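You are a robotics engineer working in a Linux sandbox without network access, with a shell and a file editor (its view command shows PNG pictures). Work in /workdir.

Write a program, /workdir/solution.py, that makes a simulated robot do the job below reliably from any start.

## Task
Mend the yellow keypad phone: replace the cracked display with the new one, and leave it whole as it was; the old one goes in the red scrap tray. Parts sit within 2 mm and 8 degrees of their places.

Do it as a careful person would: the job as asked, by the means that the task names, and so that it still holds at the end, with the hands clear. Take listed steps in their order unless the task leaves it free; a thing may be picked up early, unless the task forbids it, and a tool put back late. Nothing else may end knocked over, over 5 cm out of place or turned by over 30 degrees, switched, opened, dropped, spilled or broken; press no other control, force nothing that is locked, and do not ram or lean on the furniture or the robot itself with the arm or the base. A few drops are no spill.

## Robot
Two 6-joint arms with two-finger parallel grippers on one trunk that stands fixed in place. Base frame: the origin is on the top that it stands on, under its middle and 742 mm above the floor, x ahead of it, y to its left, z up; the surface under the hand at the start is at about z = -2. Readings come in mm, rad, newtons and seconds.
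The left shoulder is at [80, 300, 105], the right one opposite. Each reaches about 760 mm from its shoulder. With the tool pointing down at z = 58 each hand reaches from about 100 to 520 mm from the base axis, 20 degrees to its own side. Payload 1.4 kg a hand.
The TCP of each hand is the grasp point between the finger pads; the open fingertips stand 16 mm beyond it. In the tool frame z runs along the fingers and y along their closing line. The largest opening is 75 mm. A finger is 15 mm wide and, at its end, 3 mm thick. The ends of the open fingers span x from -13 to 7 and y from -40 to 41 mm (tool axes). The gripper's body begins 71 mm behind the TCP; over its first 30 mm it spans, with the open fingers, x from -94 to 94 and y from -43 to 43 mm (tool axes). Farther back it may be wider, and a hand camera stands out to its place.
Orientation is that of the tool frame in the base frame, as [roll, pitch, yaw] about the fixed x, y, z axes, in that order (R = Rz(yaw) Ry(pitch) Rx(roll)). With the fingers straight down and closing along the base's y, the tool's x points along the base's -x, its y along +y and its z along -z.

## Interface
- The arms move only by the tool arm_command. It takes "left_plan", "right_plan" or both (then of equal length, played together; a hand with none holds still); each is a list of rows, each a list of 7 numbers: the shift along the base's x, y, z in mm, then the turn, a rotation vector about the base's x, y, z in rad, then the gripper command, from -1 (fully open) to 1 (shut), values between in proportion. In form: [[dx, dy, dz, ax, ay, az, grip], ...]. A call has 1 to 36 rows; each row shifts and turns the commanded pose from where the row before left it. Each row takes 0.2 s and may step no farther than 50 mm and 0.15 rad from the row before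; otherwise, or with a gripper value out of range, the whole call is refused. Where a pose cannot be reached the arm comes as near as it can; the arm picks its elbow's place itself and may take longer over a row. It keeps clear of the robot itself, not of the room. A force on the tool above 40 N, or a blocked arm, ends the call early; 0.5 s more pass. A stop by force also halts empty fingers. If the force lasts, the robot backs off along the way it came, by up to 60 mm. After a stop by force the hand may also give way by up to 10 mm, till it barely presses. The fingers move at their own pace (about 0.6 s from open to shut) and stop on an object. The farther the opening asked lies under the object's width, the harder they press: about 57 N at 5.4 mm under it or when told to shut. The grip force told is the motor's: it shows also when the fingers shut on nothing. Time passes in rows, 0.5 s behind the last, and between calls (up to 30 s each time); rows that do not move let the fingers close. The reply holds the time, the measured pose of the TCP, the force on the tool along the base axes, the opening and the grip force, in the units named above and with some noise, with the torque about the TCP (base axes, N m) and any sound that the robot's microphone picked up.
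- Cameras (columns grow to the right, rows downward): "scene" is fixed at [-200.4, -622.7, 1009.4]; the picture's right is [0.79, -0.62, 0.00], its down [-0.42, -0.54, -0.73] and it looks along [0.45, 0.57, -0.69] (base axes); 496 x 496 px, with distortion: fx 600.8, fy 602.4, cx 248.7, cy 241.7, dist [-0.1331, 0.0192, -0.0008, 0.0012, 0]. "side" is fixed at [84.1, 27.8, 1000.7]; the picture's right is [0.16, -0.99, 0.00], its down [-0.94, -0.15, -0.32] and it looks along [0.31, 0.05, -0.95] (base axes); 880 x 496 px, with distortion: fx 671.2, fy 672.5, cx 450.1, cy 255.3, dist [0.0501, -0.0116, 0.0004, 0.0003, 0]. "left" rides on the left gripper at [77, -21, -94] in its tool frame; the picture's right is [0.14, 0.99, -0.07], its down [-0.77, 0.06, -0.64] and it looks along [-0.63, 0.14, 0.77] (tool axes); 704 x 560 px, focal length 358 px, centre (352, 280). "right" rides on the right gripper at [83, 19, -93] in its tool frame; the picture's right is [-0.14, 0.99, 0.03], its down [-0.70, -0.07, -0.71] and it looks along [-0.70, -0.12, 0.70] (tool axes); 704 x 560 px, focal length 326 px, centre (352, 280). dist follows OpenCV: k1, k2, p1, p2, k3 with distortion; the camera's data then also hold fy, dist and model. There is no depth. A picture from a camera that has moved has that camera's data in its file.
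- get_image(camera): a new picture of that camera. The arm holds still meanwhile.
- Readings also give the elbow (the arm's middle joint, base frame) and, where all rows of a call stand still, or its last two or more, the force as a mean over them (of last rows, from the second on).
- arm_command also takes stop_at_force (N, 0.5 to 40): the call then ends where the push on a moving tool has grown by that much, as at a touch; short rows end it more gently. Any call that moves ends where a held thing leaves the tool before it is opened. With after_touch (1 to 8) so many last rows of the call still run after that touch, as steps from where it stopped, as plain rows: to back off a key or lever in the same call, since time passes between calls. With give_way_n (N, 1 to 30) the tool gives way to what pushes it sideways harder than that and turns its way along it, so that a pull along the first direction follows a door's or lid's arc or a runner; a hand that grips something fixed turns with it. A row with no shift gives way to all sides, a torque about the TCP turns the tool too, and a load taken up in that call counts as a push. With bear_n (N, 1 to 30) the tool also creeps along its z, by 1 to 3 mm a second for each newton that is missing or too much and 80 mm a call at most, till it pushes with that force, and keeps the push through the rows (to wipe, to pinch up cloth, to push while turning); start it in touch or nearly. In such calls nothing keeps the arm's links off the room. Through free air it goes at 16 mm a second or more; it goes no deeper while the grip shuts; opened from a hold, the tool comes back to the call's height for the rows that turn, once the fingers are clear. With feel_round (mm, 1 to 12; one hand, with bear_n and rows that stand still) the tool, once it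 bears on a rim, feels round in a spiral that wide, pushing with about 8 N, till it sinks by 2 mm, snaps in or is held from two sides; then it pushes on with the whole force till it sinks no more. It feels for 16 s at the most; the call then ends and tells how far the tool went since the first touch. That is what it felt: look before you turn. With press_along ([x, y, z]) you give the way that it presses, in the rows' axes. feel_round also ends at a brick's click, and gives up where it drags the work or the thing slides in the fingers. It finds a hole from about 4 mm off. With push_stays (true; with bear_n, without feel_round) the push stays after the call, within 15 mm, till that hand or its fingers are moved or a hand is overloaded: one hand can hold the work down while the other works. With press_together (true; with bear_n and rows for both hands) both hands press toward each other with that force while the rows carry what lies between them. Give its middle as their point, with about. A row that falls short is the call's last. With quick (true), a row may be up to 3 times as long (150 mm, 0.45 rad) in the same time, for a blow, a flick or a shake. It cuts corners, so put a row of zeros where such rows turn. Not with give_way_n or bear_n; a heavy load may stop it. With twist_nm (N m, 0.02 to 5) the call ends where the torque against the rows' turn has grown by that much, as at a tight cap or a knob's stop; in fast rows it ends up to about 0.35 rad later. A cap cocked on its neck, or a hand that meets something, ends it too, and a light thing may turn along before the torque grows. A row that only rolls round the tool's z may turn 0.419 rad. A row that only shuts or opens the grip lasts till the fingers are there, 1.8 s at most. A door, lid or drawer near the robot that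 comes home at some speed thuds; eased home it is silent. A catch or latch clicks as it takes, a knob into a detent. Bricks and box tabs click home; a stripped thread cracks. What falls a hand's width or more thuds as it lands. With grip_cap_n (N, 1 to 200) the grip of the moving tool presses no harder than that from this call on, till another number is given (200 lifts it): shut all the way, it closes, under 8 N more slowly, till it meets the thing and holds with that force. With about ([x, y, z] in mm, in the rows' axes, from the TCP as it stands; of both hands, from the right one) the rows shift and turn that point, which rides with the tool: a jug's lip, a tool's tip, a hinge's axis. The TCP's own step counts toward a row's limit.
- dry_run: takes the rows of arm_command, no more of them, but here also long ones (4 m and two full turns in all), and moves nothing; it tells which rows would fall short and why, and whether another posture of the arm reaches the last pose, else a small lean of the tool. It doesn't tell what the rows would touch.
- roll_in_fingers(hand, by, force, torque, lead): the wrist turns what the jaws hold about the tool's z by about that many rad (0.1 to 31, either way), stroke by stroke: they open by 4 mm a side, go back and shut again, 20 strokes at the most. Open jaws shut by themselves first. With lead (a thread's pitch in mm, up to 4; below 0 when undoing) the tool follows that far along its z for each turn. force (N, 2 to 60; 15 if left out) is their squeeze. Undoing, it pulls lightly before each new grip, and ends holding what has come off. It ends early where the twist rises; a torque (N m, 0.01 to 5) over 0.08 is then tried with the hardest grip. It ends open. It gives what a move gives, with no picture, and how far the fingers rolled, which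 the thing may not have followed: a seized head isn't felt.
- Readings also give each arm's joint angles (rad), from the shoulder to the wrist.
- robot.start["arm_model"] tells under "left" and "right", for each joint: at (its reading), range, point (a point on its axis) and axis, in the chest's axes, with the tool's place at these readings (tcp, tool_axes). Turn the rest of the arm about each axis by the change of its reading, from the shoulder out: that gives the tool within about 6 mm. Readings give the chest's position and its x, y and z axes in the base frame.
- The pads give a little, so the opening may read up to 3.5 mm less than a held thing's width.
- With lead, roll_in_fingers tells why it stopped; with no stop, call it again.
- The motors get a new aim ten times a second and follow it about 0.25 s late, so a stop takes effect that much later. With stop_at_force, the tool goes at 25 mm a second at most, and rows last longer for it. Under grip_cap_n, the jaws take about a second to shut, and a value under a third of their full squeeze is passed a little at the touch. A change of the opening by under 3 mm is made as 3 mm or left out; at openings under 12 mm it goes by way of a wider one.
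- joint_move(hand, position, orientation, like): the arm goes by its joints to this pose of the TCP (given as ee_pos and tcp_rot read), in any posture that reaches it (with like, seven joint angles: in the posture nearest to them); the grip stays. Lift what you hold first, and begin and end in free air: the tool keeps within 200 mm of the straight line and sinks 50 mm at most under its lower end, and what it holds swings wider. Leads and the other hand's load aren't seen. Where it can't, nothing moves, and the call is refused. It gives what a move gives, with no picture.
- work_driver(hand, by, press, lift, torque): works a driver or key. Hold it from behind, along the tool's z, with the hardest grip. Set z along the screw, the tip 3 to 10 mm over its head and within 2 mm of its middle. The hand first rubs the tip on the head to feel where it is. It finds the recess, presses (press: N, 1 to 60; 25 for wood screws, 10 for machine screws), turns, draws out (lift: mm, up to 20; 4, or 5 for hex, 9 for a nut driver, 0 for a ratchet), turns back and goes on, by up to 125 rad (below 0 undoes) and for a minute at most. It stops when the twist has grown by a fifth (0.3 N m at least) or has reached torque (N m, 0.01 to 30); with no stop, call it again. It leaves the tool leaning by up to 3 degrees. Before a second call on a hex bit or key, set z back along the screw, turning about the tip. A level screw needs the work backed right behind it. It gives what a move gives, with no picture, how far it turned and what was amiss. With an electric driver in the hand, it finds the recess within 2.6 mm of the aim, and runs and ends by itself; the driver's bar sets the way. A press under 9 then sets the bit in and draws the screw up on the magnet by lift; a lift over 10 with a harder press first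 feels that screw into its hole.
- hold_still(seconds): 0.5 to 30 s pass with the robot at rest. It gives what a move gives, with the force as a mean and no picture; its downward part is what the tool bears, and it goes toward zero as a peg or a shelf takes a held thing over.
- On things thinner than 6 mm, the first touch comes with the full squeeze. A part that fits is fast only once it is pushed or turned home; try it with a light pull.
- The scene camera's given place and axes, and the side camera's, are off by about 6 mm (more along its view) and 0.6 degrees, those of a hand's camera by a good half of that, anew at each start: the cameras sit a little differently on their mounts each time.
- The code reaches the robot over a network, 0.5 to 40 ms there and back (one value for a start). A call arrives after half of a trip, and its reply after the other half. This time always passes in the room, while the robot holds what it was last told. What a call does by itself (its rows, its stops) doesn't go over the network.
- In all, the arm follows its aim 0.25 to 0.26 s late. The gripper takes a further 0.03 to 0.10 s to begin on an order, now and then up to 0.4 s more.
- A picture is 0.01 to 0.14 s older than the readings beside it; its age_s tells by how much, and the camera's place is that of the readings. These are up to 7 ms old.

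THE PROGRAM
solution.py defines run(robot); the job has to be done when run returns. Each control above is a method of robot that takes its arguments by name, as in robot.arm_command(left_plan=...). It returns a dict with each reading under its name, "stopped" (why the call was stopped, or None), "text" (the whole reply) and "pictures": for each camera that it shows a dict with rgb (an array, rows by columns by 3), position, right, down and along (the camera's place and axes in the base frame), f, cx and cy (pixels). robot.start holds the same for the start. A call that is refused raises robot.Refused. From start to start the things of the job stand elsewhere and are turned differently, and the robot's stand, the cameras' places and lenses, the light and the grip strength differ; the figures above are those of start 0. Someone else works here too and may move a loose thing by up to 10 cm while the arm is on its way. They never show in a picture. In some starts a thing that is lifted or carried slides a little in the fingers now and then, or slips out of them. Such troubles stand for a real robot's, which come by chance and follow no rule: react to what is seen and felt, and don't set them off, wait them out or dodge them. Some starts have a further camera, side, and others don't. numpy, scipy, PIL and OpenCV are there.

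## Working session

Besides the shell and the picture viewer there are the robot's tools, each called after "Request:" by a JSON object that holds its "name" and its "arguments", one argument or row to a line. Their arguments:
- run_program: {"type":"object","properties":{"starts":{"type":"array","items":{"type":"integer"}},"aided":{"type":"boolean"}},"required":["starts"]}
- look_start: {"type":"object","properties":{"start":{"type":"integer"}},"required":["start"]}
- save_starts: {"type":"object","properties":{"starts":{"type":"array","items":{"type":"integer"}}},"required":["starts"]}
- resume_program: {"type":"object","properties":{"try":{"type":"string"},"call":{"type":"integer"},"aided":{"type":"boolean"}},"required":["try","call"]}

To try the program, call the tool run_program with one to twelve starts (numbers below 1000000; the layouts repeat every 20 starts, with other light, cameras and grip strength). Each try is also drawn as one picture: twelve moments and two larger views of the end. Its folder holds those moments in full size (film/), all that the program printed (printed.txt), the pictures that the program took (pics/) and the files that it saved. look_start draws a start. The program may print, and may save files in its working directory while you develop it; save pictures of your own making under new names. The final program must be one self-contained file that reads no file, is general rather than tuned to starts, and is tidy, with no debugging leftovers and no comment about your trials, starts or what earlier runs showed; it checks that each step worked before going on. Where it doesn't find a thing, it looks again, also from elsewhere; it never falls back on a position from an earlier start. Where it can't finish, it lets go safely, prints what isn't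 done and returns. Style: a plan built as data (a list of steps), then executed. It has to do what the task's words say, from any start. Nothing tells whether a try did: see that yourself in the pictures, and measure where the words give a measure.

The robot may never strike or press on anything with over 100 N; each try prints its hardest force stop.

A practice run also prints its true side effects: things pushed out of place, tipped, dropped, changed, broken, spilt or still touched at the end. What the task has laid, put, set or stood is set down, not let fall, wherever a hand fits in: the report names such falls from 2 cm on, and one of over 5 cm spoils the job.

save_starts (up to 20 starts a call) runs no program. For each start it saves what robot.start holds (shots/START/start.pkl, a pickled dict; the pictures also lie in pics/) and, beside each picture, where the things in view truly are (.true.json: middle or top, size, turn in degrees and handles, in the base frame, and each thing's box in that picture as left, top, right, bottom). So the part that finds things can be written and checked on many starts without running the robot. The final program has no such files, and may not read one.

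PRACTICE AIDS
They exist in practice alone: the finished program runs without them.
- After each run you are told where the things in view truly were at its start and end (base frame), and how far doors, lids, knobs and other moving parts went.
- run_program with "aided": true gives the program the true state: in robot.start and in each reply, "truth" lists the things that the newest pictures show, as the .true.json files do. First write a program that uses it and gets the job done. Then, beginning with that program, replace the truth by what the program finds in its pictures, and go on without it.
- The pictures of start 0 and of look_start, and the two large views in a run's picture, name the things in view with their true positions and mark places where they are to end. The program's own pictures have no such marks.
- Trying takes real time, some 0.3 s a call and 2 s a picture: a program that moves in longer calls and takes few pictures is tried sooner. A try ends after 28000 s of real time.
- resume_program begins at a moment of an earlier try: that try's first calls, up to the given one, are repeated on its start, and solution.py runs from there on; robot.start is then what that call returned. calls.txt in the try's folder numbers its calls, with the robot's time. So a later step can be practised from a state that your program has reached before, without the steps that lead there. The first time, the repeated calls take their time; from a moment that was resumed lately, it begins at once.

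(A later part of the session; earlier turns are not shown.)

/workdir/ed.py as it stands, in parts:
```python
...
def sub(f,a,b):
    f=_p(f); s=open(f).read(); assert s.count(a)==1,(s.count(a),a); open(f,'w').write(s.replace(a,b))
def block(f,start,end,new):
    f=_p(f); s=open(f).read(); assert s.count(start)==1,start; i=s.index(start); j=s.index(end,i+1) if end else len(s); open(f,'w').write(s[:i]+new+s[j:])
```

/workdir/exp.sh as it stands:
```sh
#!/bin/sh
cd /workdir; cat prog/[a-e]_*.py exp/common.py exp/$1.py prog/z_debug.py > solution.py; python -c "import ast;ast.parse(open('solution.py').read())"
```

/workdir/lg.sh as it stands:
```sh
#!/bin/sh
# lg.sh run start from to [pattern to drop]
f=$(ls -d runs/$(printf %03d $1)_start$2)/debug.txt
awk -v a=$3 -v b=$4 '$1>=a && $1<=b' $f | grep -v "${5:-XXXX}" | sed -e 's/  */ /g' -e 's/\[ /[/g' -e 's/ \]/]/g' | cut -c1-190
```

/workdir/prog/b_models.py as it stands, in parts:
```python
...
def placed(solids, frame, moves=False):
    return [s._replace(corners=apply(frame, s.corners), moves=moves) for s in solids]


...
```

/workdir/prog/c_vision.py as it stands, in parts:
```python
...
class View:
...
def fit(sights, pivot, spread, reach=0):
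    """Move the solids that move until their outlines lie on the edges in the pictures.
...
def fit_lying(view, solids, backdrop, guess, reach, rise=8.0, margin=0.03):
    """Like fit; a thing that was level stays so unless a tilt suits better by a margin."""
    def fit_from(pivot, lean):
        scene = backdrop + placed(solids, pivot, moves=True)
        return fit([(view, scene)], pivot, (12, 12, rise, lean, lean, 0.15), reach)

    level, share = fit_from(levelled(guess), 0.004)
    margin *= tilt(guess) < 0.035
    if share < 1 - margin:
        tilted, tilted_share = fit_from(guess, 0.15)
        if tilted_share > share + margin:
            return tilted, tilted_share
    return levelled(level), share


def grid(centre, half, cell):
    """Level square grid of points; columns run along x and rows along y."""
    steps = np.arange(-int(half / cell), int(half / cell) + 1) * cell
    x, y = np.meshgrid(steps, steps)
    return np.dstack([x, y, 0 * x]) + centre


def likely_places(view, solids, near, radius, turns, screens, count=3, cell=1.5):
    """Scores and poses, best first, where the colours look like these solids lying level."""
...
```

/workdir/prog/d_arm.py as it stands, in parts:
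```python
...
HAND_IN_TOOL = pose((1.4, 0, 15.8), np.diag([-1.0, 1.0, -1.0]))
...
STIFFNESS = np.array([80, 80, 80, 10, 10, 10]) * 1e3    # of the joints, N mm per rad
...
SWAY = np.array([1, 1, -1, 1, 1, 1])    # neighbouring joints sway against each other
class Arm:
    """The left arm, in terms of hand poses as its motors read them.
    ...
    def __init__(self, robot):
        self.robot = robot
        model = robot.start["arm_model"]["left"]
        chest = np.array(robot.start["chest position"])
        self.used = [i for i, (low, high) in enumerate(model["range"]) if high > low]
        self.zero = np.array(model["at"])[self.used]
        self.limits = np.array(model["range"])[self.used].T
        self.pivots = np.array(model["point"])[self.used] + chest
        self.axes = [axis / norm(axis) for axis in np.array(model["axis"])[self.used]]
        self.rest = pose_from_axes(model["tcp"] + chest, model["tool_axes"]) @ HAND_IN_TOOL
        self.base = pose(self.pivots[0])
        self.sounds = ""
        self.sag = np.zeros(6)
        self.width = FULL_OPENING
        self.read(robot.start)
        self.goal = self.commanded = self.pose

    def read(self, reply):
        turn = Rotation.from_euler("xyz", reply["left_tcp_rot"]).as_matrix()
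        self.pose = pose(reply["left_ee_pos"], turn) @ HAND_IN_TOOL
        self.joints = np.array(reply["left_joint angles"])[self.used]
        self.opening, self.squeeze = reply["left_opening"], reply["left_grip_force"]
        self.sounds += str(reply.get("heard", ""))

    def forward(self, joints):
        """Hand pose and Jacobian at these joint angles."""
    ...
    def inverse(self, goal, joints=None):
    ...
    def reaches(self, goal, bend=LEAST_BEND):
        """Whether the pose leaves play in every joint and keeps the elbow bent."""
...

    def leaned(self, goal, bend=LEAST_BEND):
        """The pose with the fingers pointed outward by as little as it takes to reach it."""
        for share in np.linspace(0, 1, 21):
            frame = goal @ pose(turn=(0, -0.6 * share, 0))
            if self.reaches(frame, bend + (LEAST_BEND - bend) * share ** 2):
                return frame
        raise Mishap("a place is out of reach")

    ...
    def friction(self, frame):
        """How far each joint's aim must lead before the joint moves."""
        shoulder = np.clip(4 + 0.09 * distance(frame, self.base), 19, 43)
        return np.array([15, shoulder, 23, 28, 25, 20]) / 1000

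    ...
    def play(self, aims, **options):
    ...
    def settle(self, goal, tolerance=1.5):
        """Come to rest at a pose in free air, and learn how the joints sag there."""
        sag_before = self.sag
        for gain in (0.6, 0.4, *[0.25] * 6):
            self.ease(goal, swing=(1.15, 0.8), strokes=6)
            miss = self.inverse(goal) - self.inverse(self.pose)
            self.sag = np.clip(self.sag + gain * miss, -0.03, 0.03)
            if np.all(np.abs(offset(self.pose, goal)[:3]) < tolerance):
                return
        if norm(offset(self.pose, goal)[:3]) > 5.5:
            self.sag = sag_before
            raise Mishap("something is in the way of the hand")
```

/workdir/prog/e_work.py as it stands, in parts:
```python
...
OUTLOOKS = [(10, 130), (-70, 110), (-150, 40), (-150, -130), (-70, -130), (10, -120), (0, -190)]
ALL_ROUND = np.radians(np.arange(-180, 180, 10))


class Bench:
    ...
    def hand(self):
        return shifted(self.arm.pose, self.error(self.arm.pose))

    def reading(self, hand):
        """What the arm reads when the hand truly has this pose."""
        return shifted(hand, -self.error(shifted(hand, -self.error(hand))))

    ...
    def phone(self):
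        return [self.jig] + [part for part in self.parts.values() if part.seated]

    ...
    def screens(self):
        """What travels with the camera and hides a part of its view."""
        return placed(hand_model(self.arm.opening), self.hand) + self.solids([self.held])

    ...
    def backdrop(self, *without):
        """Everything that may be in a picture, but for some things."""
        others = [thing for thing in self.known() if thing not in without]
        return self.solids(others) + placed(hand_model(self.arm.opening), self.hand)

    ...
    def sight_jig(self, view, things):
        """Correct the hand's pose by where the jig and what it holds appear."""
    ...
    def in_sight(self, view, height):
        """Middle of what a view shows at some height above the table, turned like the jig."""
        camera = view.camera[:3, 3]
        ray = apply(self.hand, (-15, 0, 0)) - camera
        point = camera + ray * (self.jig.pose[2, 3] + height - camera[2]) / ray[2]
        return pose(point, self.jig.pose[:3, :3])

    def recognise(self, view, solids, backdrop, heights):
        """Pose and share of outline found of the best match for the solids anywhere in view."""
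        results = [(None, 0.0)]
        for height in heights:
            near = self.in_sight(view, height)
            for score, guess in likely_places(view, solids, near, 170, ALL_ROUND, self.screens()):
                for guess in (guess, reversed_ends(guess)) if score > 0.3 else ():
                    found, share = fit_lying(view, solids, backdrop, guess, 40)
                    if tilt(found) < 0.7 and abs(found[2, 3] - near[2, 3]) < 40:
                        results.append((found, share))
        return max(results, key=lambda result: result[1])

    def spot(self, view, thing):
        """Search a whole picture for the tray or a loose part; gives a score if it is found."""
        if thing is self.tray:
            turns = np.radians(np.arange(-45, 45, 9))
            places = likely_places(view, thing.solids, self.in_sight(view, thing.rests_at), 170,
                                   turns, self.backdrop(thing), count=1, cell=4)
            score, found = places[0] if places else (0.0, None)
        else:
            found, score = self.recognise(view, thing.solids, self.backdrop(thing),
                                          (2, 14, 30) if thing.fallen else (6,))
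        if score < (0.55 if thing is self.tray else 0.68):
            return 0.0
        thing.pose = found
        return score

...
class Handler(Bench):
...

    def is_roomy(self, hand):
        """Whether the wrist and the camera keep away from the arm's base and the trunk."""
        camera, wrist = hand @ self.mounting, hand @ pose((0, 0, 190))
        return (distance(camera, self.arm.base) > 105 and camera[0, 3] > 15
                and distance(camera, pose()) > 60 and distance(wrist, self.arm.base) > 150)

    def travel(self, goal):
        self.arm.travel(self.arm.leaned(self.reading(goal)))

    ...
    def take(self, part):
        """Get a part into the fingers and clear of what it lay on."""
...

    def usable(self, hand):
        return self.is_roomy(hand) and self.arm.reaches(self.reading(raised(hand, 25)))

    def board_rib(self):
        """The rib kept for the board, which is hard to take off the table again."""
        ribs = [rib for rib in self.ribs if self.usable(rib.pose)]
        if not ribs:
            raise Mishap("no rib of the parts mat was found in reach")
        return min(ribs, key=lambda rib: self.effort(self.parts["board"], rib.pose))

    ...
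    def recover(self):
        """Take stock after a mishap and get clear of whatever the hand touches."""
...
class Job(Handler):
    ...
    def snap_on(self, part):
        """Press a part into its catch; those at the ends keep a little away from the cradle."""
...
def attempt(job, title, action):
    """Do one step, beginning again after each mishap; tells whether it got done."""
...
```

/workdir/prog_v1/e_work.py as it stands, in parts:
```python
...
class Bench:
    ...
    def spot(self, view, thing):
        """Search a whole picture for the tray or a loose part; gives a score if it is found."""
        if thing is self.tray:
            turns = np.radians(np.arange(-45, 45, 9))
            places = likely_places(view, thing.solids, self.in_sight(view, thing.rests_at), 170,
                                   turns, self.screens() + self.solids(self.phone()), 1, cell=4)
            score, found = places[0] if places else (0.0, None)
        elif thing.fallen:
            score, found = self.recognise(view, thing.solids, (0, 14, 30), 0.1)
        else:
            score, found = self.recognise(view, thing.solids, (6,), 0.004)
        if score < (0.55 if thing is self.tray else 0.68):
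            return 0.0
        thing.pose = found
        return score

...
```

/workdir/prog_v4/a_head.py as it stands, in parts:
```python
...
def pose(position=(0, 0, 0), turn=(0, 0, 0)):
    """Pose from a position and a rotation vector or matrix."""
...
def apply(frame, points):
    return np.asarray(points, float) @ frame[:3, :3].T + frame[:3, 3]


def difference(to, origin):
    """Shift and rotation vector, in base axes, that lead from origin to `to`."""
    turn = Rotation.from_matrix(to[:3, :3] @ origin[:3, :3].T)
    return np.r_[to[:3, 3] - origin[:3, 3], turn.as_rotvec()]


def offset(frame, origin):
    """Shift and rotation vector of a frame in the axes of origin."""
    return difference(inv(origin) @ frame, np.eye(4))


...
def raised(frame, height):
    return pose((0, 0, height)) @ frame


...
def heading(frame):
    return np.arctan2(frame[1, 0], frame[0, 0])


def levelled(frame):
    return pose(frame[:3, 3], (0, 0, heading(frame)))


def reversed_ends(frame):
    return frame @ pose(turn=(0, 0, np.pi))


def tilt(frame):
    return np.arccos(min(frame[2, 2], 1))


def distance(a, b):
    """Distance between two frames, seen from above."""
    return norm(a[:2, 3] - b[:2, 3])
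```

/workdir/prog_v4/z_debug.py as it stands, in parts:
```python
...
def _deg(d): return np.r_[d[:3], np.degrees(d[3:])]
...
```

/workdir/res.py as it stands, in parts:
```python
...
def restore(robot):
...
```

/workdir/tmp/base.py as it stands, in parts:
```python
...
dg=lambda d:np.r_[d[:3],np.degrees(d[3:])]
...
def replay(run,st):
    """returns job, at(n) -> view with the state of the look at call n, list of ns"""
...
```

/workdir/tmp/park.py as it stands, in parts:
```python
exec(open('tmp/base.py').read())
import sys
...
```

View /workdir/tmp/m.png

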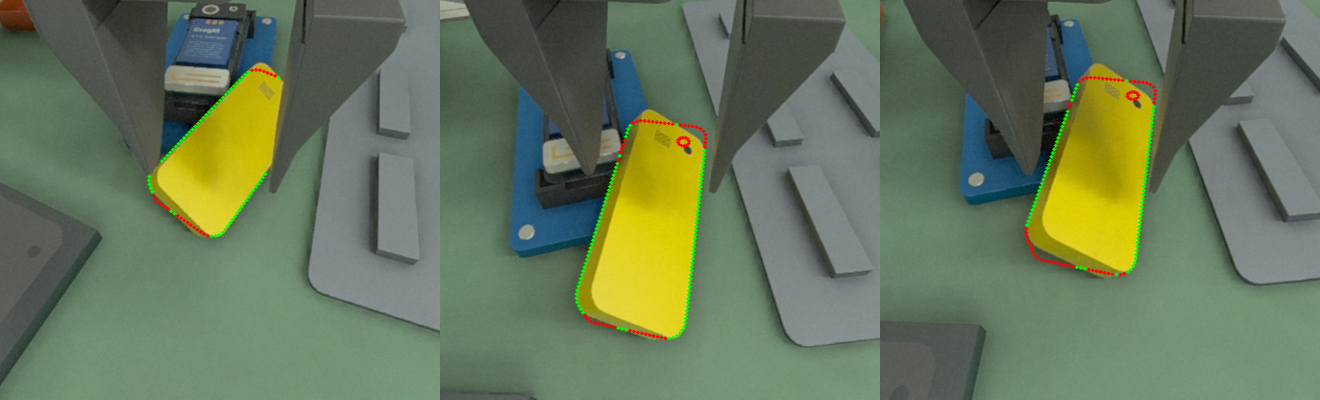

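```bash
cd /workdir && cat > tmp/t.py <<'E'
exec(open('tmp/base.py').read())
j,at,ns=replay(55,48)
for n in (761,768):
    v=at(n); p=j.parts['cover']; j.sight_jig(v,j.phone())
    for t in ((0,0,0),(.4,0,0),(-.4,0,0),(0,.25,0),(0,-.25,0)):
        g=p.pose@pose(turn=t); t0=time.time(); o=[]
        for it in range(3):
            g,s=fit([(v,j.backdrop(p)+placed(p.solids,g,True))],g,(12,12,8,.15,.15,.15),40 if it==0 else 16); o.append(round(s,2))
        print(n,t,o,dg(offset(g,j.jig.pose)),round(time.time()-t0,2))
E
timeout 200 python - < tmp/t.py
cat > exp/e9.py <<'E'
import re
def run(robot):
    a=Arm(robot); T=inv(HAND_IN_TOOL); first=True
    for z in (0,45):
      for yaw in (-15,0,15):
        out=[]
        for y in range(-100,301,40):
            g=pose((260,y,z),(0,0,np.radians(yaw))); s=difference(g@T,a.pose@T)
            r=robot.dry_run(left_plan=[[*map(float,s),-1]]+[[-7,0,0,0,0,0,-1]]*35)
            if first: print(r['text'][:300]); first=False
            m=[int(x) for x in re.findall(r'rows? (\d+)',r['text'])]; m=[x for x in m if x>1]
            out.append(260-7*(min(m)-1) if m else None)
        print(z,yaw,out)
E
./exp.sh e9
```

```text
761 (0, 0, 0) [0.66, 0.64, 0.73] [-69.43 -25.     9.    25.05  -5.31 -23.12] 0.08
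761 (0.4, 0, 0) [0.97, 0.98, 0.98] [-69.97 -24.77  12.7   36.13  -7.5  -22.78] 0.07
761 (-0.4, 0, 0) [0.64, 0.52, 0.55] [-71.04 -27.07   7.46   4.75   2.69 -23.46] 0.07
761 (0, 0.25, 0) [0.55, 0.65, 0.72] [-69.4  -25.01   8.96  25.02  -5.29 -23.12] 0.07
761 (0, -0.25, 0) [0.62, 0.65, 0.73] [-69.39 -24.9    9.71  29.14  -6.49 -22.93] 0.07
768 (0, 0, 0) [0.31, 0.35, 0.39] [-72.21 -29.02   7.18  -0.12   6.57 -25.1 ] 0.07
768 (0.4, 0, 0) [0.98, 0.98, 0.98] [-69.97 -24.73  12.67  36.05  -7.38 -22.84] 0.07
768 (-0.4, 0, 0) [0.5, 0.49, 0.52] [-65.55 -30.82  -5.96  -7.33   0.21 -23.85] 0.07
768 (0, 0.25, 0) [0.48, 0.61, 0.73] [-69.71 -24.79  12.02  34.08  -7.07 -22.91] 0.07
768 (0, -0.25, 0) [0.47, 0.52, 0.52] [-70.57 -29.58  14.08  -0.18  -5.47 -25.44] 0.07
```

Request:
{"name": "resume_program", "arguments": {
  "try": "055_start48",
  "call": 1
}}

```text
start 48: the program ran to its end; ended at 2 s after 66 calls; force stops 0; side effects: none; picture: runs/056_start48/film.png
truly, at the start (base frame, mm): new display middle [352.0, 80.0, 4.0], turned -83.0 degrees; yellow phone cover middle [236.0, 191.0, 21.0], turned -76.0 degrees; red scrap tray top [287.0, 374.0, -5.0], turned -72.0 degrees; leaflet middle [484.0, 299.0, 118.0], turned -78.0 degrees; small main board middle [405.0, -224.0, 3.0], turned -76.0 degrees; rear camera middle [471.0, -226.0, 4.0], turned -76.0 degrees; phone earpiece middle [461.0, -182.0, 3.0], turned -76.0 degrees; small phone frame middle [281.0, -257.0, 3.0], turned -76.0 degrees; blue parts mat middle [336.0, -191.0, -4.0], turned -76.0 degrees; large shield middle [389.0, -158.0, 3.0], turned -76.0 degrees; sim reader middle [321.0, -173.0, 3.0], turned -76.0 degrees; front camera middle [450.0, -139.0, 3.0], turned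 -76.0 degrees; small shield middle [377.0, -111.0, 3.0], turned -76.0 degrees; memory card reader middle [310.0, -130.0, 3.0], turned -76.0 degrees; red scrap tray middle [287.0, 374.0, 1.0], turned -72.0 degrees; headphone jack middle [440.0, -98.0, 4.0], turned -76.0 degrees
truly, at the end (base frame, mm): new display middle [352.0, 80.0, 4.0], turned -83.0 degrees; yellow phone cover middle [236.0, 191.0, 21.0], turned -76.0 degrees; red scrap tray top [287.0, 374.0, -5.0], turned -72.0 degrees; leaflet middle [484.0, 299.0, 118.0], turned -78.0 degrees; small main board middle [405.0, -224.0, 3.0], turned -76.0 degrees; rear camera middle [471.0, -226.0, 4.0], turned -76.0 degrees; phone earpiece middle [461.0, -182.0, 3.0], turned -76.0 degrees; small phone frame middle [281.0, -257.0, 3.0], turned -76.0 degrees; blue parts mat middle [336.0, -191.0, -4.0], turned -76.0 degrees; large shield middle [389.0, -158.0, 3.0], turned -76.0 degrees; sim reader middle [321.0, -173.0, 3.0], turned -76.0 degrees; front camera middle [450.0, -139.0, 3.0], turned -76.0 degrees; small shield middle [377.0, -111.0, 3.0], turned -76.0 degrees; memory card reader middle [310.0, -130.0, 3.0], turned -76.0 degrees; red scrap tray middle [287.0, 374.0, 1.0], turned -72.0 degrees; headphone jack middle [440.0, -98.0, 4.0], turned -76.0 degrees
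every row is in reach
0 -15 [None, 36, 106, 99, 64, 29, 71, 92, 106, 211, 218]
0 0 [22, 50, 50, 106, 50, 22, 92, 106, 120, 176, 218]
0 15 [36, 64, 57, 85, 85, None, 99, 120, 134, 134, 190]
45 -15 [None, 36, 85, 78, 57, None, None, 92, 106, 190, 204]
45 0 [None, 50, 50, 85, 50, None, None, 106, 120, 127, 197]
45 15 [None, 57, 57, 71, 71, None, None, 113, 134, 141, 162]
```

```bash
cd /workdir && python - <<'E'
from ed import *
block('c_vision.py','    level, share = fit_from(levelled','def grid(','''    level, share = fit_from(levelled(guess), 0.004)
    best, to_beat = (levelled(level), share), share + margin * (tilt(guess) < 0.035)
    for roll, enough in ((0, 1.0), (0.45, 0.85), (-0.45, 0.85)):
        if to_beat < enough:
            tilted, share = fit_from(guess @ pose(turn=(roll, 0, 0)), 0.15)
            if share > to_beat:
                best, to_beat = (tilted, share), share
    return best


''')
sub('e_work.py','ALL_ROUND = np.radians(np.arange(-180, 180, 10))\n','')
block('e_work.py','    def recognise(','        return max(results','''    def recognise(self, view, solids, backdrop, heights, farthest_turn=np.pi):
        """Pose and share of outline found of the best match for the solids anywhere in view."""
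        turns, results = np.arange(-farthest_turn, farthest_turn, np.radians(10)), [(None, 0.0)]
        for height in heights:
            near = self.in_sight(view, height)
            for score, guess in likely_places(view, solids, near, 170, turns, self.screens()):
                for guess in (guess, reversed_ends(guess)) if score > 0.3 else ():
                    found, share = fit_lying(view, solids, backdrop, guess, 40)
                    if (tilt(found) < 0.8 and abs(found[2, 3] - near[2, 3]) < 40
                            and abs(heading(inv(near) @ found)) <= farthest_turn):
                        results.append((found, share))
''')
sub('e_work.py','''        else:
            found, score = self.recognise(view, thing.solids, self.backdrop(thing),
                                          (2, 14, 30) if thing.fallen else (6,))
''','''        elif thing.fallen:
            found, score = self.recognise(view, thing.solids, self.backdrop(thing), (2, 14, 30), 2)
        else:
            found, score = self.recognise(view, thing.solids, self.backdrop(thing), (6,))
''')
block('e_work.py','    def is_roomy(','    def travel(','''    def is_roomy(self, hand):
        """Whether fingers, wrist and camera keep away from the arm's base and the trunk."""
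        camera, wrist = hand @ self.mounting, hand @ pose((0, 0, 190))
        return (hand[0, 3] > 105 and distance(wrist, self.arm.base) > 150
                and distance(camera, self.arm.base) > 105 and distance(camera, pose()) > 60)

''')
block('e_work.py','    def usable(','    def board_rib(','''    def usable(self, hand):
        """Whether the hand can work at a place without the elbow swinging out to the wall."""
        above = self.reading(raised(hand, 25))
        return (self.is_roomy(hand) and self.arm.reaches(above)
                and self.arm.elbow(above)[1] < self.arm.base[1, 3] + 55)

''')
sub('d_arm.py','''    def leaned(self''','''    def elbow(self, goal):
        """Where the elbow is when the hand has this pose."""
        point, angles = self.pivots[2], self.inverse(goal) - self.zero
        for i in (1, 0):
            point = apply(pose(self.pivots[i], self.axes[i] * angles[i]), point - self.pivots[i])
        return point

    def leaned(self''')
sub('d_arm.py','self.sag = np.clip(self.sag + gain * miss, -0.03, 0.03)','self.sag = np.clip(self.sag + gain * miss, -0.07, 0.07)')
sub('d_arm.py','''            self.goal = self.commanded = self.pose
            raise''','''            self.goal = self.commanded = self.pose
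            self.sag = np.clip(self.sag, -0.01, 0.01)
            raise''')
E
sed -i 's/^RS=.*/RS=[(55,s) for s in (41,43,48,49,54,55,66)]+[(54,s) for s in (33,36,38,39,50)]/' tmp/park.py; timeout 500 python - < tmp/park.py; python res.py 55 48 758; ./lg.sh 55 40 118 330 "grip \|settle\|travel\| see\|hover\|release\|press\|recover\|misfit\|lowered\|lift\|grasp" | head -40
```

```text
41 R311 5 5 0.93 -20,110/251 -120,-10/225 -100,50/200 0,180/266 -60,180/206 R-81,-132/346 -180,-10/191 -150,-70/258
43 R387 4 4 0.96 -30,100/321 -130,0/280 -110,60/262 -150,60/227 0,170/339 R-114,-127/386 -130,120/219 -70,170/270
48 R206 5 5 0.92 R-110,-168/318 -120,-10/160 20,90/172 R-105,-109/260 R-8,-181/356 R-13,-118/296 R63,-189/395 NONE
49 R181 5 5 0.91 R-128,-195/303 R-124,-132/240 R-17,-201/334 R-49,-200/322 -130,-50/158 R-31,-138/271 R56,-205/372 NONE
54 R385 3 3 0.75 -20,100/328 -120,0/286 -100,60/268 -140,60/234 -120,120/226 R-116,-156/409 0,160/337 -180,0/244
55 R311 5 5 0.76 -30,100/247 0,170/272 -120,0/213 -60,170/212 -140,70/154 R-128,-89/279 -170,10/173 R-148,-148/323
66 R215 5 5 0.90 R-151,-207/382 10,100/155 -120,-40/214 R-65,-213/391 R-139,-140/314 R-40,-148/333 R46,-225/434 NONE
33 R271 5 5 0.70 -50,90/192 -20,150/219 -110,-10/189 -150,-10/164 R-200,-141/272 R-98,-133/296 R-98,-202/359 -200,-50/183
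36 R253 5 5 0.94 R-104,-203/371 -10,100/197 10,160/209 -120,-10/183 R-103,-134/304 R-7,-134/347 -170,-60/217 -170,0/158
38 R300 5 5 0.95 -20,100/232 -130,-10/221 0,170/237 -110,50/184 -60,170/177 R-135,-126/326 R-144,-191/386 -160,50/154
39 R288 5 5 0.97 -150,0/193 -40,110/198 -10,180/217 -100,70/166 R-2,-117/370 R-95,-97/304 R-106,-159/357 R-28,-176/405
50 R330 4 4 0.76 -40,100/241 -130,0/244 0,170/257 -40,170/218 -130,-60/297 R-127,-158/389 -140,60/188 R-123,-223/452
('snap_on', 'cover') None 758
136 238 HEARD pop None [0.0, -0.7, -0.4]
136 238 unsnap antenna 18 [1.5, -0.2, -12.6] [0.04, 0.16, -0.04] pop
138 242 !! MISHAP the phone has come out of the jig [0.98, 0.97, 0.15, 0.93]
140 246 == park antenna
166 303 HEARD snap None [-3.0, 1.2, 18.3]
205 371 HEARD pop None [0.1, -0.6, -0.8]
205 371 unsnap antenna 19 [0.7, -1.0, -14.0] [-0.01, 0.16, 0.01] pop
207 374 !! MISHAP the phone has come out of the jig [0.97, 0.97, 0.1, 0.93]
209 379 == park antenna
235 434 HEARD snap None [-1.2, 0.2, 21.1]
273 500 HEARD pop None [3.2, -0.8, -1.8]
273 500 unsnap antenna 18 [1.3, -0.7, -14.0] [0.03, 0.17, -0.04] pop
275 502 !! MISHAP the phone has come out of the jig [0.98, 0.97, 0.19, 0.93]
277 507 == park antenna
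302 558 HEARD snap None [-3.8, 1.6, 20.8]
```

Request:
{"name": "resume_program", "arguments": {
  "try": "055_start48",
  "call": 758
}}

```text
start 48: the program ran to its end; ended at 1792 s after 54 calls; force stops 0; side effects: none; picture: runs/057_start48/film.png
truly, at the start (base frame, mm): new display middle [352.0, 80.0, 4.0], turned -83.0 degrees; yellow phone cover middle [236.0, 191.0, 21.0], turned -76.0 degrees; red scrap tray top [287.0, 374.0, -5.0], turned -72.0 degrees; leaflet middle [484.0, 299.0, 118.0], turned -78.0 degrees; small main board middle [405.0, -224.0, 3.0], turned -76.0 degrees; rear camera middle [471.0, -226.0, 4.0], turned -76.0 degrees; phone earpiece middle [461.0, -182.0, 3.0], turned -76.0 degrees; small phone frame middle [281.0, -257.0, 3.0], turned -76.0 degrees; blue parts mat middle [336.0, -191.0, -4.0], turned -76.0 degrees; large shield middle [389.0, -158.0, 3.0], turned -76.0 degrees; sim reader middle [321.0, -173.0, 3.0], turned -76.0 degrees; front camera middle [450.0, -139.0, 3.0], turned -76.0 degrees; small shield middle [377.0, -111.0, 3.0], turned -76.0 degrees; memory card reader middle [310.0, -130.0, 3.0], turned -76.0 degrees; red scrap tray middle [287.0, 374.0, 1.0], turned -72.0 degrees; headphone jack middle [440.0, -98.0, 4.0], turned -76.0 degrees
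truly, at the end (base frame, mm): new display middle [255.0, 195.0, 17.0], turned -76.0 degrees; keypad phone front middle [236.0, 191.0, 17.0], turned -76.0 degrees; yellow phone cover middle [236.0, 191.0, 21.0], turned -76.0 degrees; cracked display middle [292.0, 379.0, -4.0], turned -67.0 degrees; red scrap tray top [287.0, 374.0, -5.0], turned -72.0 degrees; small main board middle [405.0, -224.0, 3.0], turned -76.0 degrees; rear camera middle [471.0, -226.0, 4.0], turned -76.0 degrees; grey parts mat middle [267.0, 42.0, -4.0], turned -83.0 degrees; small phone frame middle [281.0, -257.0, 3.0], turned -76.0 degrees; phone earpiece middle [461.0, -182.0, 3.0], turned -76.0 degrees; blue parts mat middle [336.0, -191.0, -4.0], turned -76.0 degrees; large shield middle [389.0, -158.0, 3.0], turned -76.0 degrees; sim reader middle [321.0, -173.0, 3.0], turned -76.0 degrees; red scrap tray middle [287.0, 374.0, 1.0], turned -72.0 degrees; front camera middle [450.0, -139.0, 3.0], turned -76.0 degrees; small shield middle [377.0, -111.0, 3.0], turned -76.0 degrees
snap_on cover: the cover is not in its seat
done
```

```bash
cd /workdir && cat > tmp/uns.py <<'E'
import glob,re,sys,numpy as np
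F=np.geomspace(4,36,30)
for f in sorted(glob.glob('runs/%s_start*/debug.txt'%sys.argv[1])):
    o=[]
    for l in open(f):
        p=l.split()
        if ' unsnap ' in l: o.append('%s%.0f%s'%(p[3][:2],F[int(p[4])-1],'2' * 0 if l.count('pop')<2 else '++'))
        if 'come out of the jig' in l: o[-1]+='!'
        if 'MISHAP the arm stopped' in l and 'lift' in last: o.append('slip')
        if 'HEARD' not in l: last=l
    print(f[5:8],f[14:16],*o)
E
python tmp/uns.py '05[345]'
```

```text
053 21 co27 an9 sp9 cr11
053 26 co29++ an12 sp13 cr12 slip
053 28 co29 an12 sp12 cr5
053 30 co16 an10 sp7 cr9
053 31 co17 an13 sp10 cr15
053 34 co17 an15 sp18! sp16 cr11
053 35 co25 an10 sp8 cr17
054 25 co29 an11 sp9 cr10
054 32 co25 an12 sp12 cr9
054 33 co21 an18++ sp9 cr10
054 36 co25 an9 sp7 cr7
054 37 co20 an11 sp8 cr9
054 38 co20 an10 sp5 cr11
054 39 co29 an18 sp15 cr12
054 46 co25 an12 sp13 cr9
054 50 co17 an15 sp6 slip cr11
054 51 co25 an11 sp9 cr15
055 40 co15 an15! an16! an15! an15! an15 sp8 cr9
055 41 co27 an17 sp9 cr11
055 42 co21 an15 sp11 cr9
055 43 co20 an10 sp4 cr12
055 44 co23 an12 sp7 cr9
055 47 co23 an10 sp7 cr12
055 48 co18 an15 sp11 cr10
055 49 co11 an11 sp7 cr12
055 54 co21 an11 sp9 slip slip slip cr9
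055 55 co21 an20! an16! an11 sp6 cr11
055 57 co16 an13 sp6 cr9 cr12
055 66 co23 an9 sp11 cr12
```

```bash
cd /workdir && cat res.py; cat exp/common.py | head -40; ./lg.sh 55 40 108 119 "settle\|travel"
```

```text
# res.py run start call [exp]: build solution.py that goes on from that call with the job's state restored
import sys,base64,zlib,re
exec(open('tmp/base.py').read())
run_,st,call=map(int,sys.argv[1:4]); L=load(run_,st); start=L[0][2]
tool=lambda r: pose(r['left_ee_pos'],Rotation.from_euler('xyz',r['left_tcp_rot']).as_matrix())
cmd=tool(start); i=0; g=-1; bare=None
for n,k,r in L[1:]:
    if n=='note':
        if 'things' in k: state=k
        if 'bare' in k: bare=k['bare']
        continue
    if i==call: break
    i+=1
    if n=='arm_command':
        for row in k['left_plan']: cmd=shifted(cmd,np.array(row[:6])); g=row[6]
        if r['stopped']: cmd=tool(r)
step=0; sag=np.zeros(6)
for l in open(glob.glob(f'runs/{run_:03d}_start{st}')[0]+'/debug.txt'):
    w=l.split()
    if not w[0].isdigit() or int(w[0])>call: break
    if w[2]=='==': step=[n for n,p in enumerate(PLAN) if p[0]==w[3] and (len(w)==4 or p[1]==' '.join(w[4:]))][0]
    if ' sag ' in l: sag=np.array(re.findall(r'-?[\d.]+(?:e-?\d+)?',l.split('sag')[1]),float)/1000
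blob=base64.b64encode(zlib.compress(pickle.dumps(dict(state=state,bare=bare,cmd=cmd,g=g,step=step,sag=sag,start={k:start[k] for k in ('arm_model','chest position')})))).decode()
src=''.join(open(f).read() for f in sorted(glob.glob('prog/[a-e]_*.py')))+open('exp/common.py').read()+'''
def restore(robot):
    import base64, zlib, pickle
    D = pickle.loads(zlib.decompress(base64.b64decode(%r))); k = D['state']
    robot.start = {**robot.start, **D['start']}; robot.log[0][2].update(D['start'])
    j = Job(robot); j.bias = k['bias']; j.mounting = k['mounting']; j.hold = k['hold']
    for t in [j.jig, j.tray, *j.parts.values()]: t.pose, t.seated, t.fallen, t.scale = k['things'].get(t.name) or (None, True, False, j.jig.scale)
    j.held = j.parts.get(k['held']); j.ribs = [Thing("rib",RIB_ON_MAT,pose=q) for q in k['ribs']]
    if k.get('mat') is not None: j.mat = k['mat']
    j.table = TableMap.__new__(TableMap); j.table.points = grid(j.jig.pose[:3, 3], 330, 3.0); j.table.bare = D['bare']; j.table.update = lambda *a: None
    j.arm.commanded = D['cmd'] @ HAND_IN_TOOL; j.arm.width = (1 - D['g']) * FULL_OPENING / 2; j.arm.sag = D['sag']
    return j, D['step']
def run(robot):
    j, step = restore(robot)
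    for verb, name in PLAN[step:]:
        if not attempt(j, verb + ' ' + name, lambda: getattr(j, verb)(j.parts.get(name))): return
    print('done')
''' % blob
if len(sys.argv)>4: src+=open(f'exp/{sys.argv[4]}.py').read()
open('solution.py','w').write(src+open('prog/z_debug.py').read()); print(PLAN[step],state['held'],state['n'])

def wrench(j, rest, w, strokes=2, swing=1.0):
    a = j.arm; q = a.inverse(rest); dq = a.forward(q)[1].T @ np.asarray(w, float) / STIFFNESS
    sw = np.outer(swing * (-1.) ** np.arange(strokes), SWAY * a.friction(rest))
    a.sounds = ''; a.goal = rest; a.play([*np.repeat(q + dq + sw, 2, axis=0), q + dq])
    r = j.robot.log[-1][2]
    return np.r_[r['left_contact_force'], r['left_wrist_torque']]
def truth(j):
    T = {}
    for cam in ('left',):
        T.update({t['name']: t for t in j.robot.get_image(camera=cam).get('truth', []) if 'centre' in t})
    return {k.split()[-2 if 'module' in k else -1]: round(T[k]['centre'][2], 1) for k in T if k in ('keypad phone front', 'yellow phone cover', 'antenna module', 'speaker module', 'long circuit board', 'battery cradle', 'blue phone battery')}

_D = dict(armed=False, rng=np.random.default_rng(1))
def arm_drop(j, share=None):
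    _D.update(armed=True, share=share)
    if 'on' in _D: return
    _D['on'] = 1; a = j.arm; travel, send = a.travel, a.send
    _D['rng'] = np.random.default_rng(int(abs(j.jig.pose[0, 3]) * 1000))
    def travel2(goal, **k):
        if not (_D['armed'] and j.held and not j.held.load and distance(goal, a.goal) > 55): return travel(goal, **k)
        _D['armed'] = False; before = a.commanded @ inv(HAND_IN_TOOL)
        def send2(rows, **o):
            share = _D['share'] or _D['rng'].uniform(0.1, 0.95); n = max(1, int(round(share * (len(rows) - 3))))
            g = float(1 - 2 * (a.opening + 8) / FULL_OPENING)
            rows = rows[:n] + [rows[n][:6] + [g]]; c = before
            for r in rows: c = shifted(c, np.array(r[:6]))
            a.send = send; send(rows + [[0, 0, 0, 0, 0, 0, g]] + [[0, 0, 0, 0, 0, 0, 1]] * 4); a.commanded = c @ HAND_IN_TOOL; a.goal = a.pose
            _say('DROP', j.held.name, np.round(offset(j.where(j.held), j.jig.pose)[:3]))
            raise Mishap('DROP')
        a.send = send2; travel(goal, **k)
    a.travel = travel2
108 191 see [0.97] hand-part [1.87 0.55 12.6 -0.03 -0.28 0.45]
108 191 == park antenna
108 191 grasp antenna
109 192 grip 52.4 52.9
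114 203 see [0.97] hand-part [0.53 -2.86 13.15 0.01 -0.02 -0.12]
116 208 see [0.94] hand-part [-0.62 0.84 2.94 0.02 0.33 -0.05]
117 210 grip 34.6 39.8
118 210 see [0.97] hand-part [-0.64 0.05 2.97 -0.1 0.35 0.01]
118 210 lift antenna
```

```bash
cd /workdir && cat > exp/e10.py <<'E'
VARS=[('roll+',(0,0,1,20,0,0)),('pitch-',(0,0,1,0,-12,0)),('yaw',(0,0,1,0,0,20)),('roll-',(0,0,.5,-25,0,0)),('-x',(-.7,0,1,0,0,0)),('pitch+',(0,0,1,0,8,0)),('base',(0,0,1,0,0,0))]
def run(robot):
    j, step = restore(robot); p=j.parts['antenna']; a=j.arm; S={}
    def tug(start, force, swing):
        q=a.inverse(start); aim=q+force*a.forward(q)[1].T@np.array(S['w'],float)/STIFFNESS; S['f']=force; S['r']=robot.log[-1][2]
        a.play(aim+np.outer((-swing,-swing,swing,swing,0),SWAY*a.friction(start)))
    a.tug=tug
    for name,w in VARS:
        S['w']=w; res='free'
        try: j.take(p)
        except Mishap as m: res=str(m)[:30]; j.recover()
        print(name,round(S['f'],1),S['r'].get('left_contact_force'),S['r'].get('left_wrist_torque'),res,j.latched,j.held and _deg(offset(inv(j.hold),p.grip)).round(1))
        if p.load: attempt(j,'secure',j.secure_phone)
        else:
            if not attempt(j,'snap',lambda:j.snap_on(p)): return
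            attempt(j,'secure',j.secure_phone)
E
python res.py 55 40 108 e10
```

```text
('park', 'antenna') None 108
```

Request:
{"name": "resume_program", "arguments": {
  "try": "055_start40",
  "call": 108
}}

```text
start 40: the program ran to its end; ended at 1024 s after 449 calls; force stops 0; side effects: none; picture: runs/058_start40/film.png
truly, at the start (base frame, mm): new display middle [440.0, 91.0, 11.0], turned -90.0 degrees; keypad phone front middle [360.0, 244.0, 27.0], turned -86.0 degrees; yellow phone cover middle [360.0, 244.0, 31.0], turned -86.0 degrees; red scrap tray top [424.0, 398.0, 2.0], turned -93.0 degrees; small main board middle [445.0, -197.0, 11.0], turned -86.0 degrees; small phone frame middle [333.0, -206.0, 11.0], turned -86.0 degrees; red scrap tray middle [424.0, 398.0, 9.0], turned -93.0 degrees; rear camera middle [503.0, -211.0, 12.0], turned -86.0 degrees; blue parts mat middle [391.0, -150.0, 4.0], turned -86.0 degrees; phone earpiece middle [500.0, -165.0, 11.0], turned -86.0 degrees; sim reader middle [380.0, -128.0, 11.0], turned -86.0 degrees; large shield middle [441.0, -126.0, 11.0], turned -86.0 degrees; vibration motor middle [328.0, -132.0, 11.0], turned -86.0 degrees; front camera middle [497.0, -119.0, 11.0], turned -86.0 degrees; leaflet middle [638.0, 277.0, 128.0], turned -85.0 degrees; memory card reader middle [377.0, -82.0, 11.0], turned -86.0 degrees
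truly, at the end (base frame, mm): new display middle [440.0, 91.0, 11.0], turned -90.0 degrees; long circuit board middle [360.0, 244.0, 29.0], turned -86.0 degrees; blue phone battery middle [327.0, 407.0, 1.0], turned -86.0 degrees; keypad phone front middle [360.0, 244.0, 27.0], turned -86.0 degrees; speaker module middle [399.0, 247.0, 33.0], turned -86.0 degrees; antenna module middle [317.0, 241.0, 33.0], turned -86.0 degrees; battery cradle middle [357.0, 244.0, 32.0], turned -86.0 degrees; yellow phone cover middle [292.0, 342.0, 5.0], turned -86.0 degrees; red scrap tray top [424.0, 398.0, 2.0], turned -93.0 degrees; small main board middle [445.0, -197.0, 11.0], turned -86.0 degrees; small phone frame middle [333.0, -206.0, 11.0], turned -86.0 degrees; rear camera middle [503.0, -211.0, 12.0], turned -86.0 degrees; blue parts mat middle [391.0, -150.0, 4.0], turned -86.0 degrees; grey parts mat middle [352.0, 59.0, 4.0], turned -90.0 degrees; phone earpiece middle [500.0, -165.0, 11.0], turned -86.0 degrees; sim reader middle [380.0, -128.0, 11.0], turned -86.0 degrees
roll+ 15.6 [2.6, -0.3, -13.9] [-0.1, 0.05, -0.03] the phone has come out of the  False [ 1.5  0.1  0.2 -0.   0.6  0.1]
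pitch- 14.5 [-1.0, -0.8, -14.3] [0.0, 0.15, 0.02] the phone has come out of the  False [ 1.1  0.1  0.1 -0.2  0.6  0. ]
yaw 14.5 [0.0, -0.1, -11.0] [0.07, 0.17, -0.2] the phone has come out of the  False [0.5 0.1 0.1 0.  1.  0. ]
roll- 19.6 [-0.3, 1.4, -10.9] [0.16, 0.22, 0.02] free True [ 0.5  0.1 -0.5  0.   0.5  0.1]
-x 14.5 [9.9, -0.7, -14.8] [-0.02, 0.04, 0.0] the phone has come out of the  False [ 0.6  0.1 -0.4  0.1  1.6  0.1]
pitch+ 18.2 [1.6, -1.2, -15.0] [0.01, 0.16, -0.04] the phone has come out of the  False [ 1.3  0.1 -0.4  0.2  0.9 -0.2]
base 14.5 [-0.1, -1.4, -12.6] [0.03, 0.2, -0.04] free True [ 1.1  0.1 -0.6  0.1  0.3  0. ]
```

```bash
cd /workdir && sed -i "1s/.*/VARS=[('r-',(0,0,.5,-25,0,0)),('r+',(0,0,.5,25,0,0)),('r--',(0,0,.3,-40,0,0)),('r++',(0,0,.3,40,0,0)),('yaw',(0,0,.4,0,0,35)),('p-',(0,0,.5,0,-20,0)),('p+',(0,0,.5,0,20,0)),('y',(0,.8,.5,0,0,0)),('+x',(.8,0,.5,0,0,0))]/" exp/e10.py; python res.py 55 40 108 e10
```

```text
('park', 'antenna') None 108
```

Request:
{"name": "resume_program", "arguments": {
  "try": "055_start40",
  "call": 108
}}

```text
start 40: the program ran to its end; ended at 1221 s after 578 calls; force stops 0; side effects: none; picture: runs/059_start40/film.png
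truly, at the start (base frame, mm): new display middle [440.0, 91.0, 11.0], turned -90.0 degrees; keypad phone front middle [360.0, 244.0, 27.0], turned -86.0 degrees; yellow phone cover middle [360.0, 244.0, 31.0], turned -86.0 degrees; red scrap tray top [424.0, 398.0, 2.0], turned -93.0 degrees; small main board middle [445.0, -197.0, 11.0], turned -86.0 degrees; small phone frame middle [333.0, -206.0, 11.0], turned -86.0 degrees; red scrap tray middle [424.0, 398.0, 9.0], turned -93.0 degrees; rear camera middle [503.0, -211.0, 12.0], turned -86.0 degrees; blue parts mat middle [391.0, -150.0, 4.0], turned -86.0 degrees; phone earpiece middle [500.0, -165.0, 11.0], turned -86.0 degrees; sim reader middle [380.0, -128.0, 11.0], turned -86.0 degrees; large shield middle [441.0, -126.0, 11.0], turned -86.0 degrees; vibration motor middle [328.0, -132.0, 11.0], turned -86.0 degrees; front camera middle [497.0, -119.0, 11.0], turned -86.0 degrees; leaflet middle [638.0, 277.0, 128.0], turned -85.0 degrees; memory card reader middle [377.0, -82.0, 11.0], turned -86.0 degrees
truly, at the end (base frame, mm): new display middle [440.0, 91.0, 11.0], turned -90.0 degrees; long circuit board middle [360.0, 244.0, 29.0], turned -86.0 degrees; blue phone battery middle [327.0, 407.0, 1.0], turned -86.0 degrees; keypad phone front middle [360.0, 244.0, 27.0], turned -86.0 degrees; speaker module middle [399.0, 247.0, 33.0], turned -86.0 degrees; antenna module middle [317.0, 241.0, 33.0], turned -86.0 degrees; battery cradle middle [357.0, 244.0, 32.0], turned -86.0 degrees; yellow phone cover middle [292.0, 342.0, 5.0], turned -86.0 degrees; red scrap tray top [424.0, 398.0, 2.0], turned -93.0 degrees; small main board middle [445.0, -197.0, 11.0], turned -86.0 degrees; small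 phone frame middle [333.0, -206.0, 11.0], turned -86.0 degrees; rear camera middle [503.0, -211.0, 12.0], turned -86.0 degrees; red scrap tray middle [424.0, 398.0, 9.0], turned -93.0 degrees; blue parts mat middle [391.0, -150.0, 4.0], turned -86.0 degrees; phone earpiece middle [500.0, -165.0, 11.0], turned -86.0 degrees; grey parts mat middle [352.0, 59.0, 4.0], turned -90.0 degrees
r- 21.2 [0.7, -0.1, -8.8] [0.19, 0.15, 0.0] free True [ 0.8  0.1 -0.1 -0.   0.4  0.1]
r+ 24.6 [1.0, -2.8, -10.8] [-0.11, 0.17, -0.06] free True [-0.2  0.2  0.1  0.4  0.   0.1]
r-- 19.6 [-0.3, 0.5, -4.7] [0.25, 0.11, 0.02] free True [ 0.6  0.1 -0.2  0.3 -0.   0. ]
r++ 22.8 [-1.7, -1.5, -3.5] [-0.2, 0.06, -0.04] free True [ 0.   0.2 -0.3  0.3  0.  -0.1]
yaw 36.0 [0.1, 0.9, -12.8] [0.04, 0.18, -0.65] the antenna does not come off True [-0.1  0.1  0.5  0.2  0.1  0.1]
snap: something is in the way of the hand
p- 36.0 [-0.8, -1.0, -15.6] [0.02, 0.24, 0.0] the antenna does not come off True [-0.1  0.  -0.1  0.2  0.3 -0. ]
snap: something is in the way of the hand
p+ 26.6 [2.8, -0.7, -12.2] [0.05, 0.11, -0.08] the phone has come out of the  False [ 1.2  0.1 -0.2  0.2  1.3  0.2]
y 18.2 [0.6, -12.1, -8.1] [-0.11, 0.15, -0.02] the phone has come out of the  False [-0.4  0.1 -0.3  0.   1.2 -0. ]
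+x 21.2 [-13.7, 0.3, -6.4] [0.02, 0.41, 0.05] the phone has come out of the  False [ 0.4  0.1  0.5 -0.  -1.8  0.1]
```

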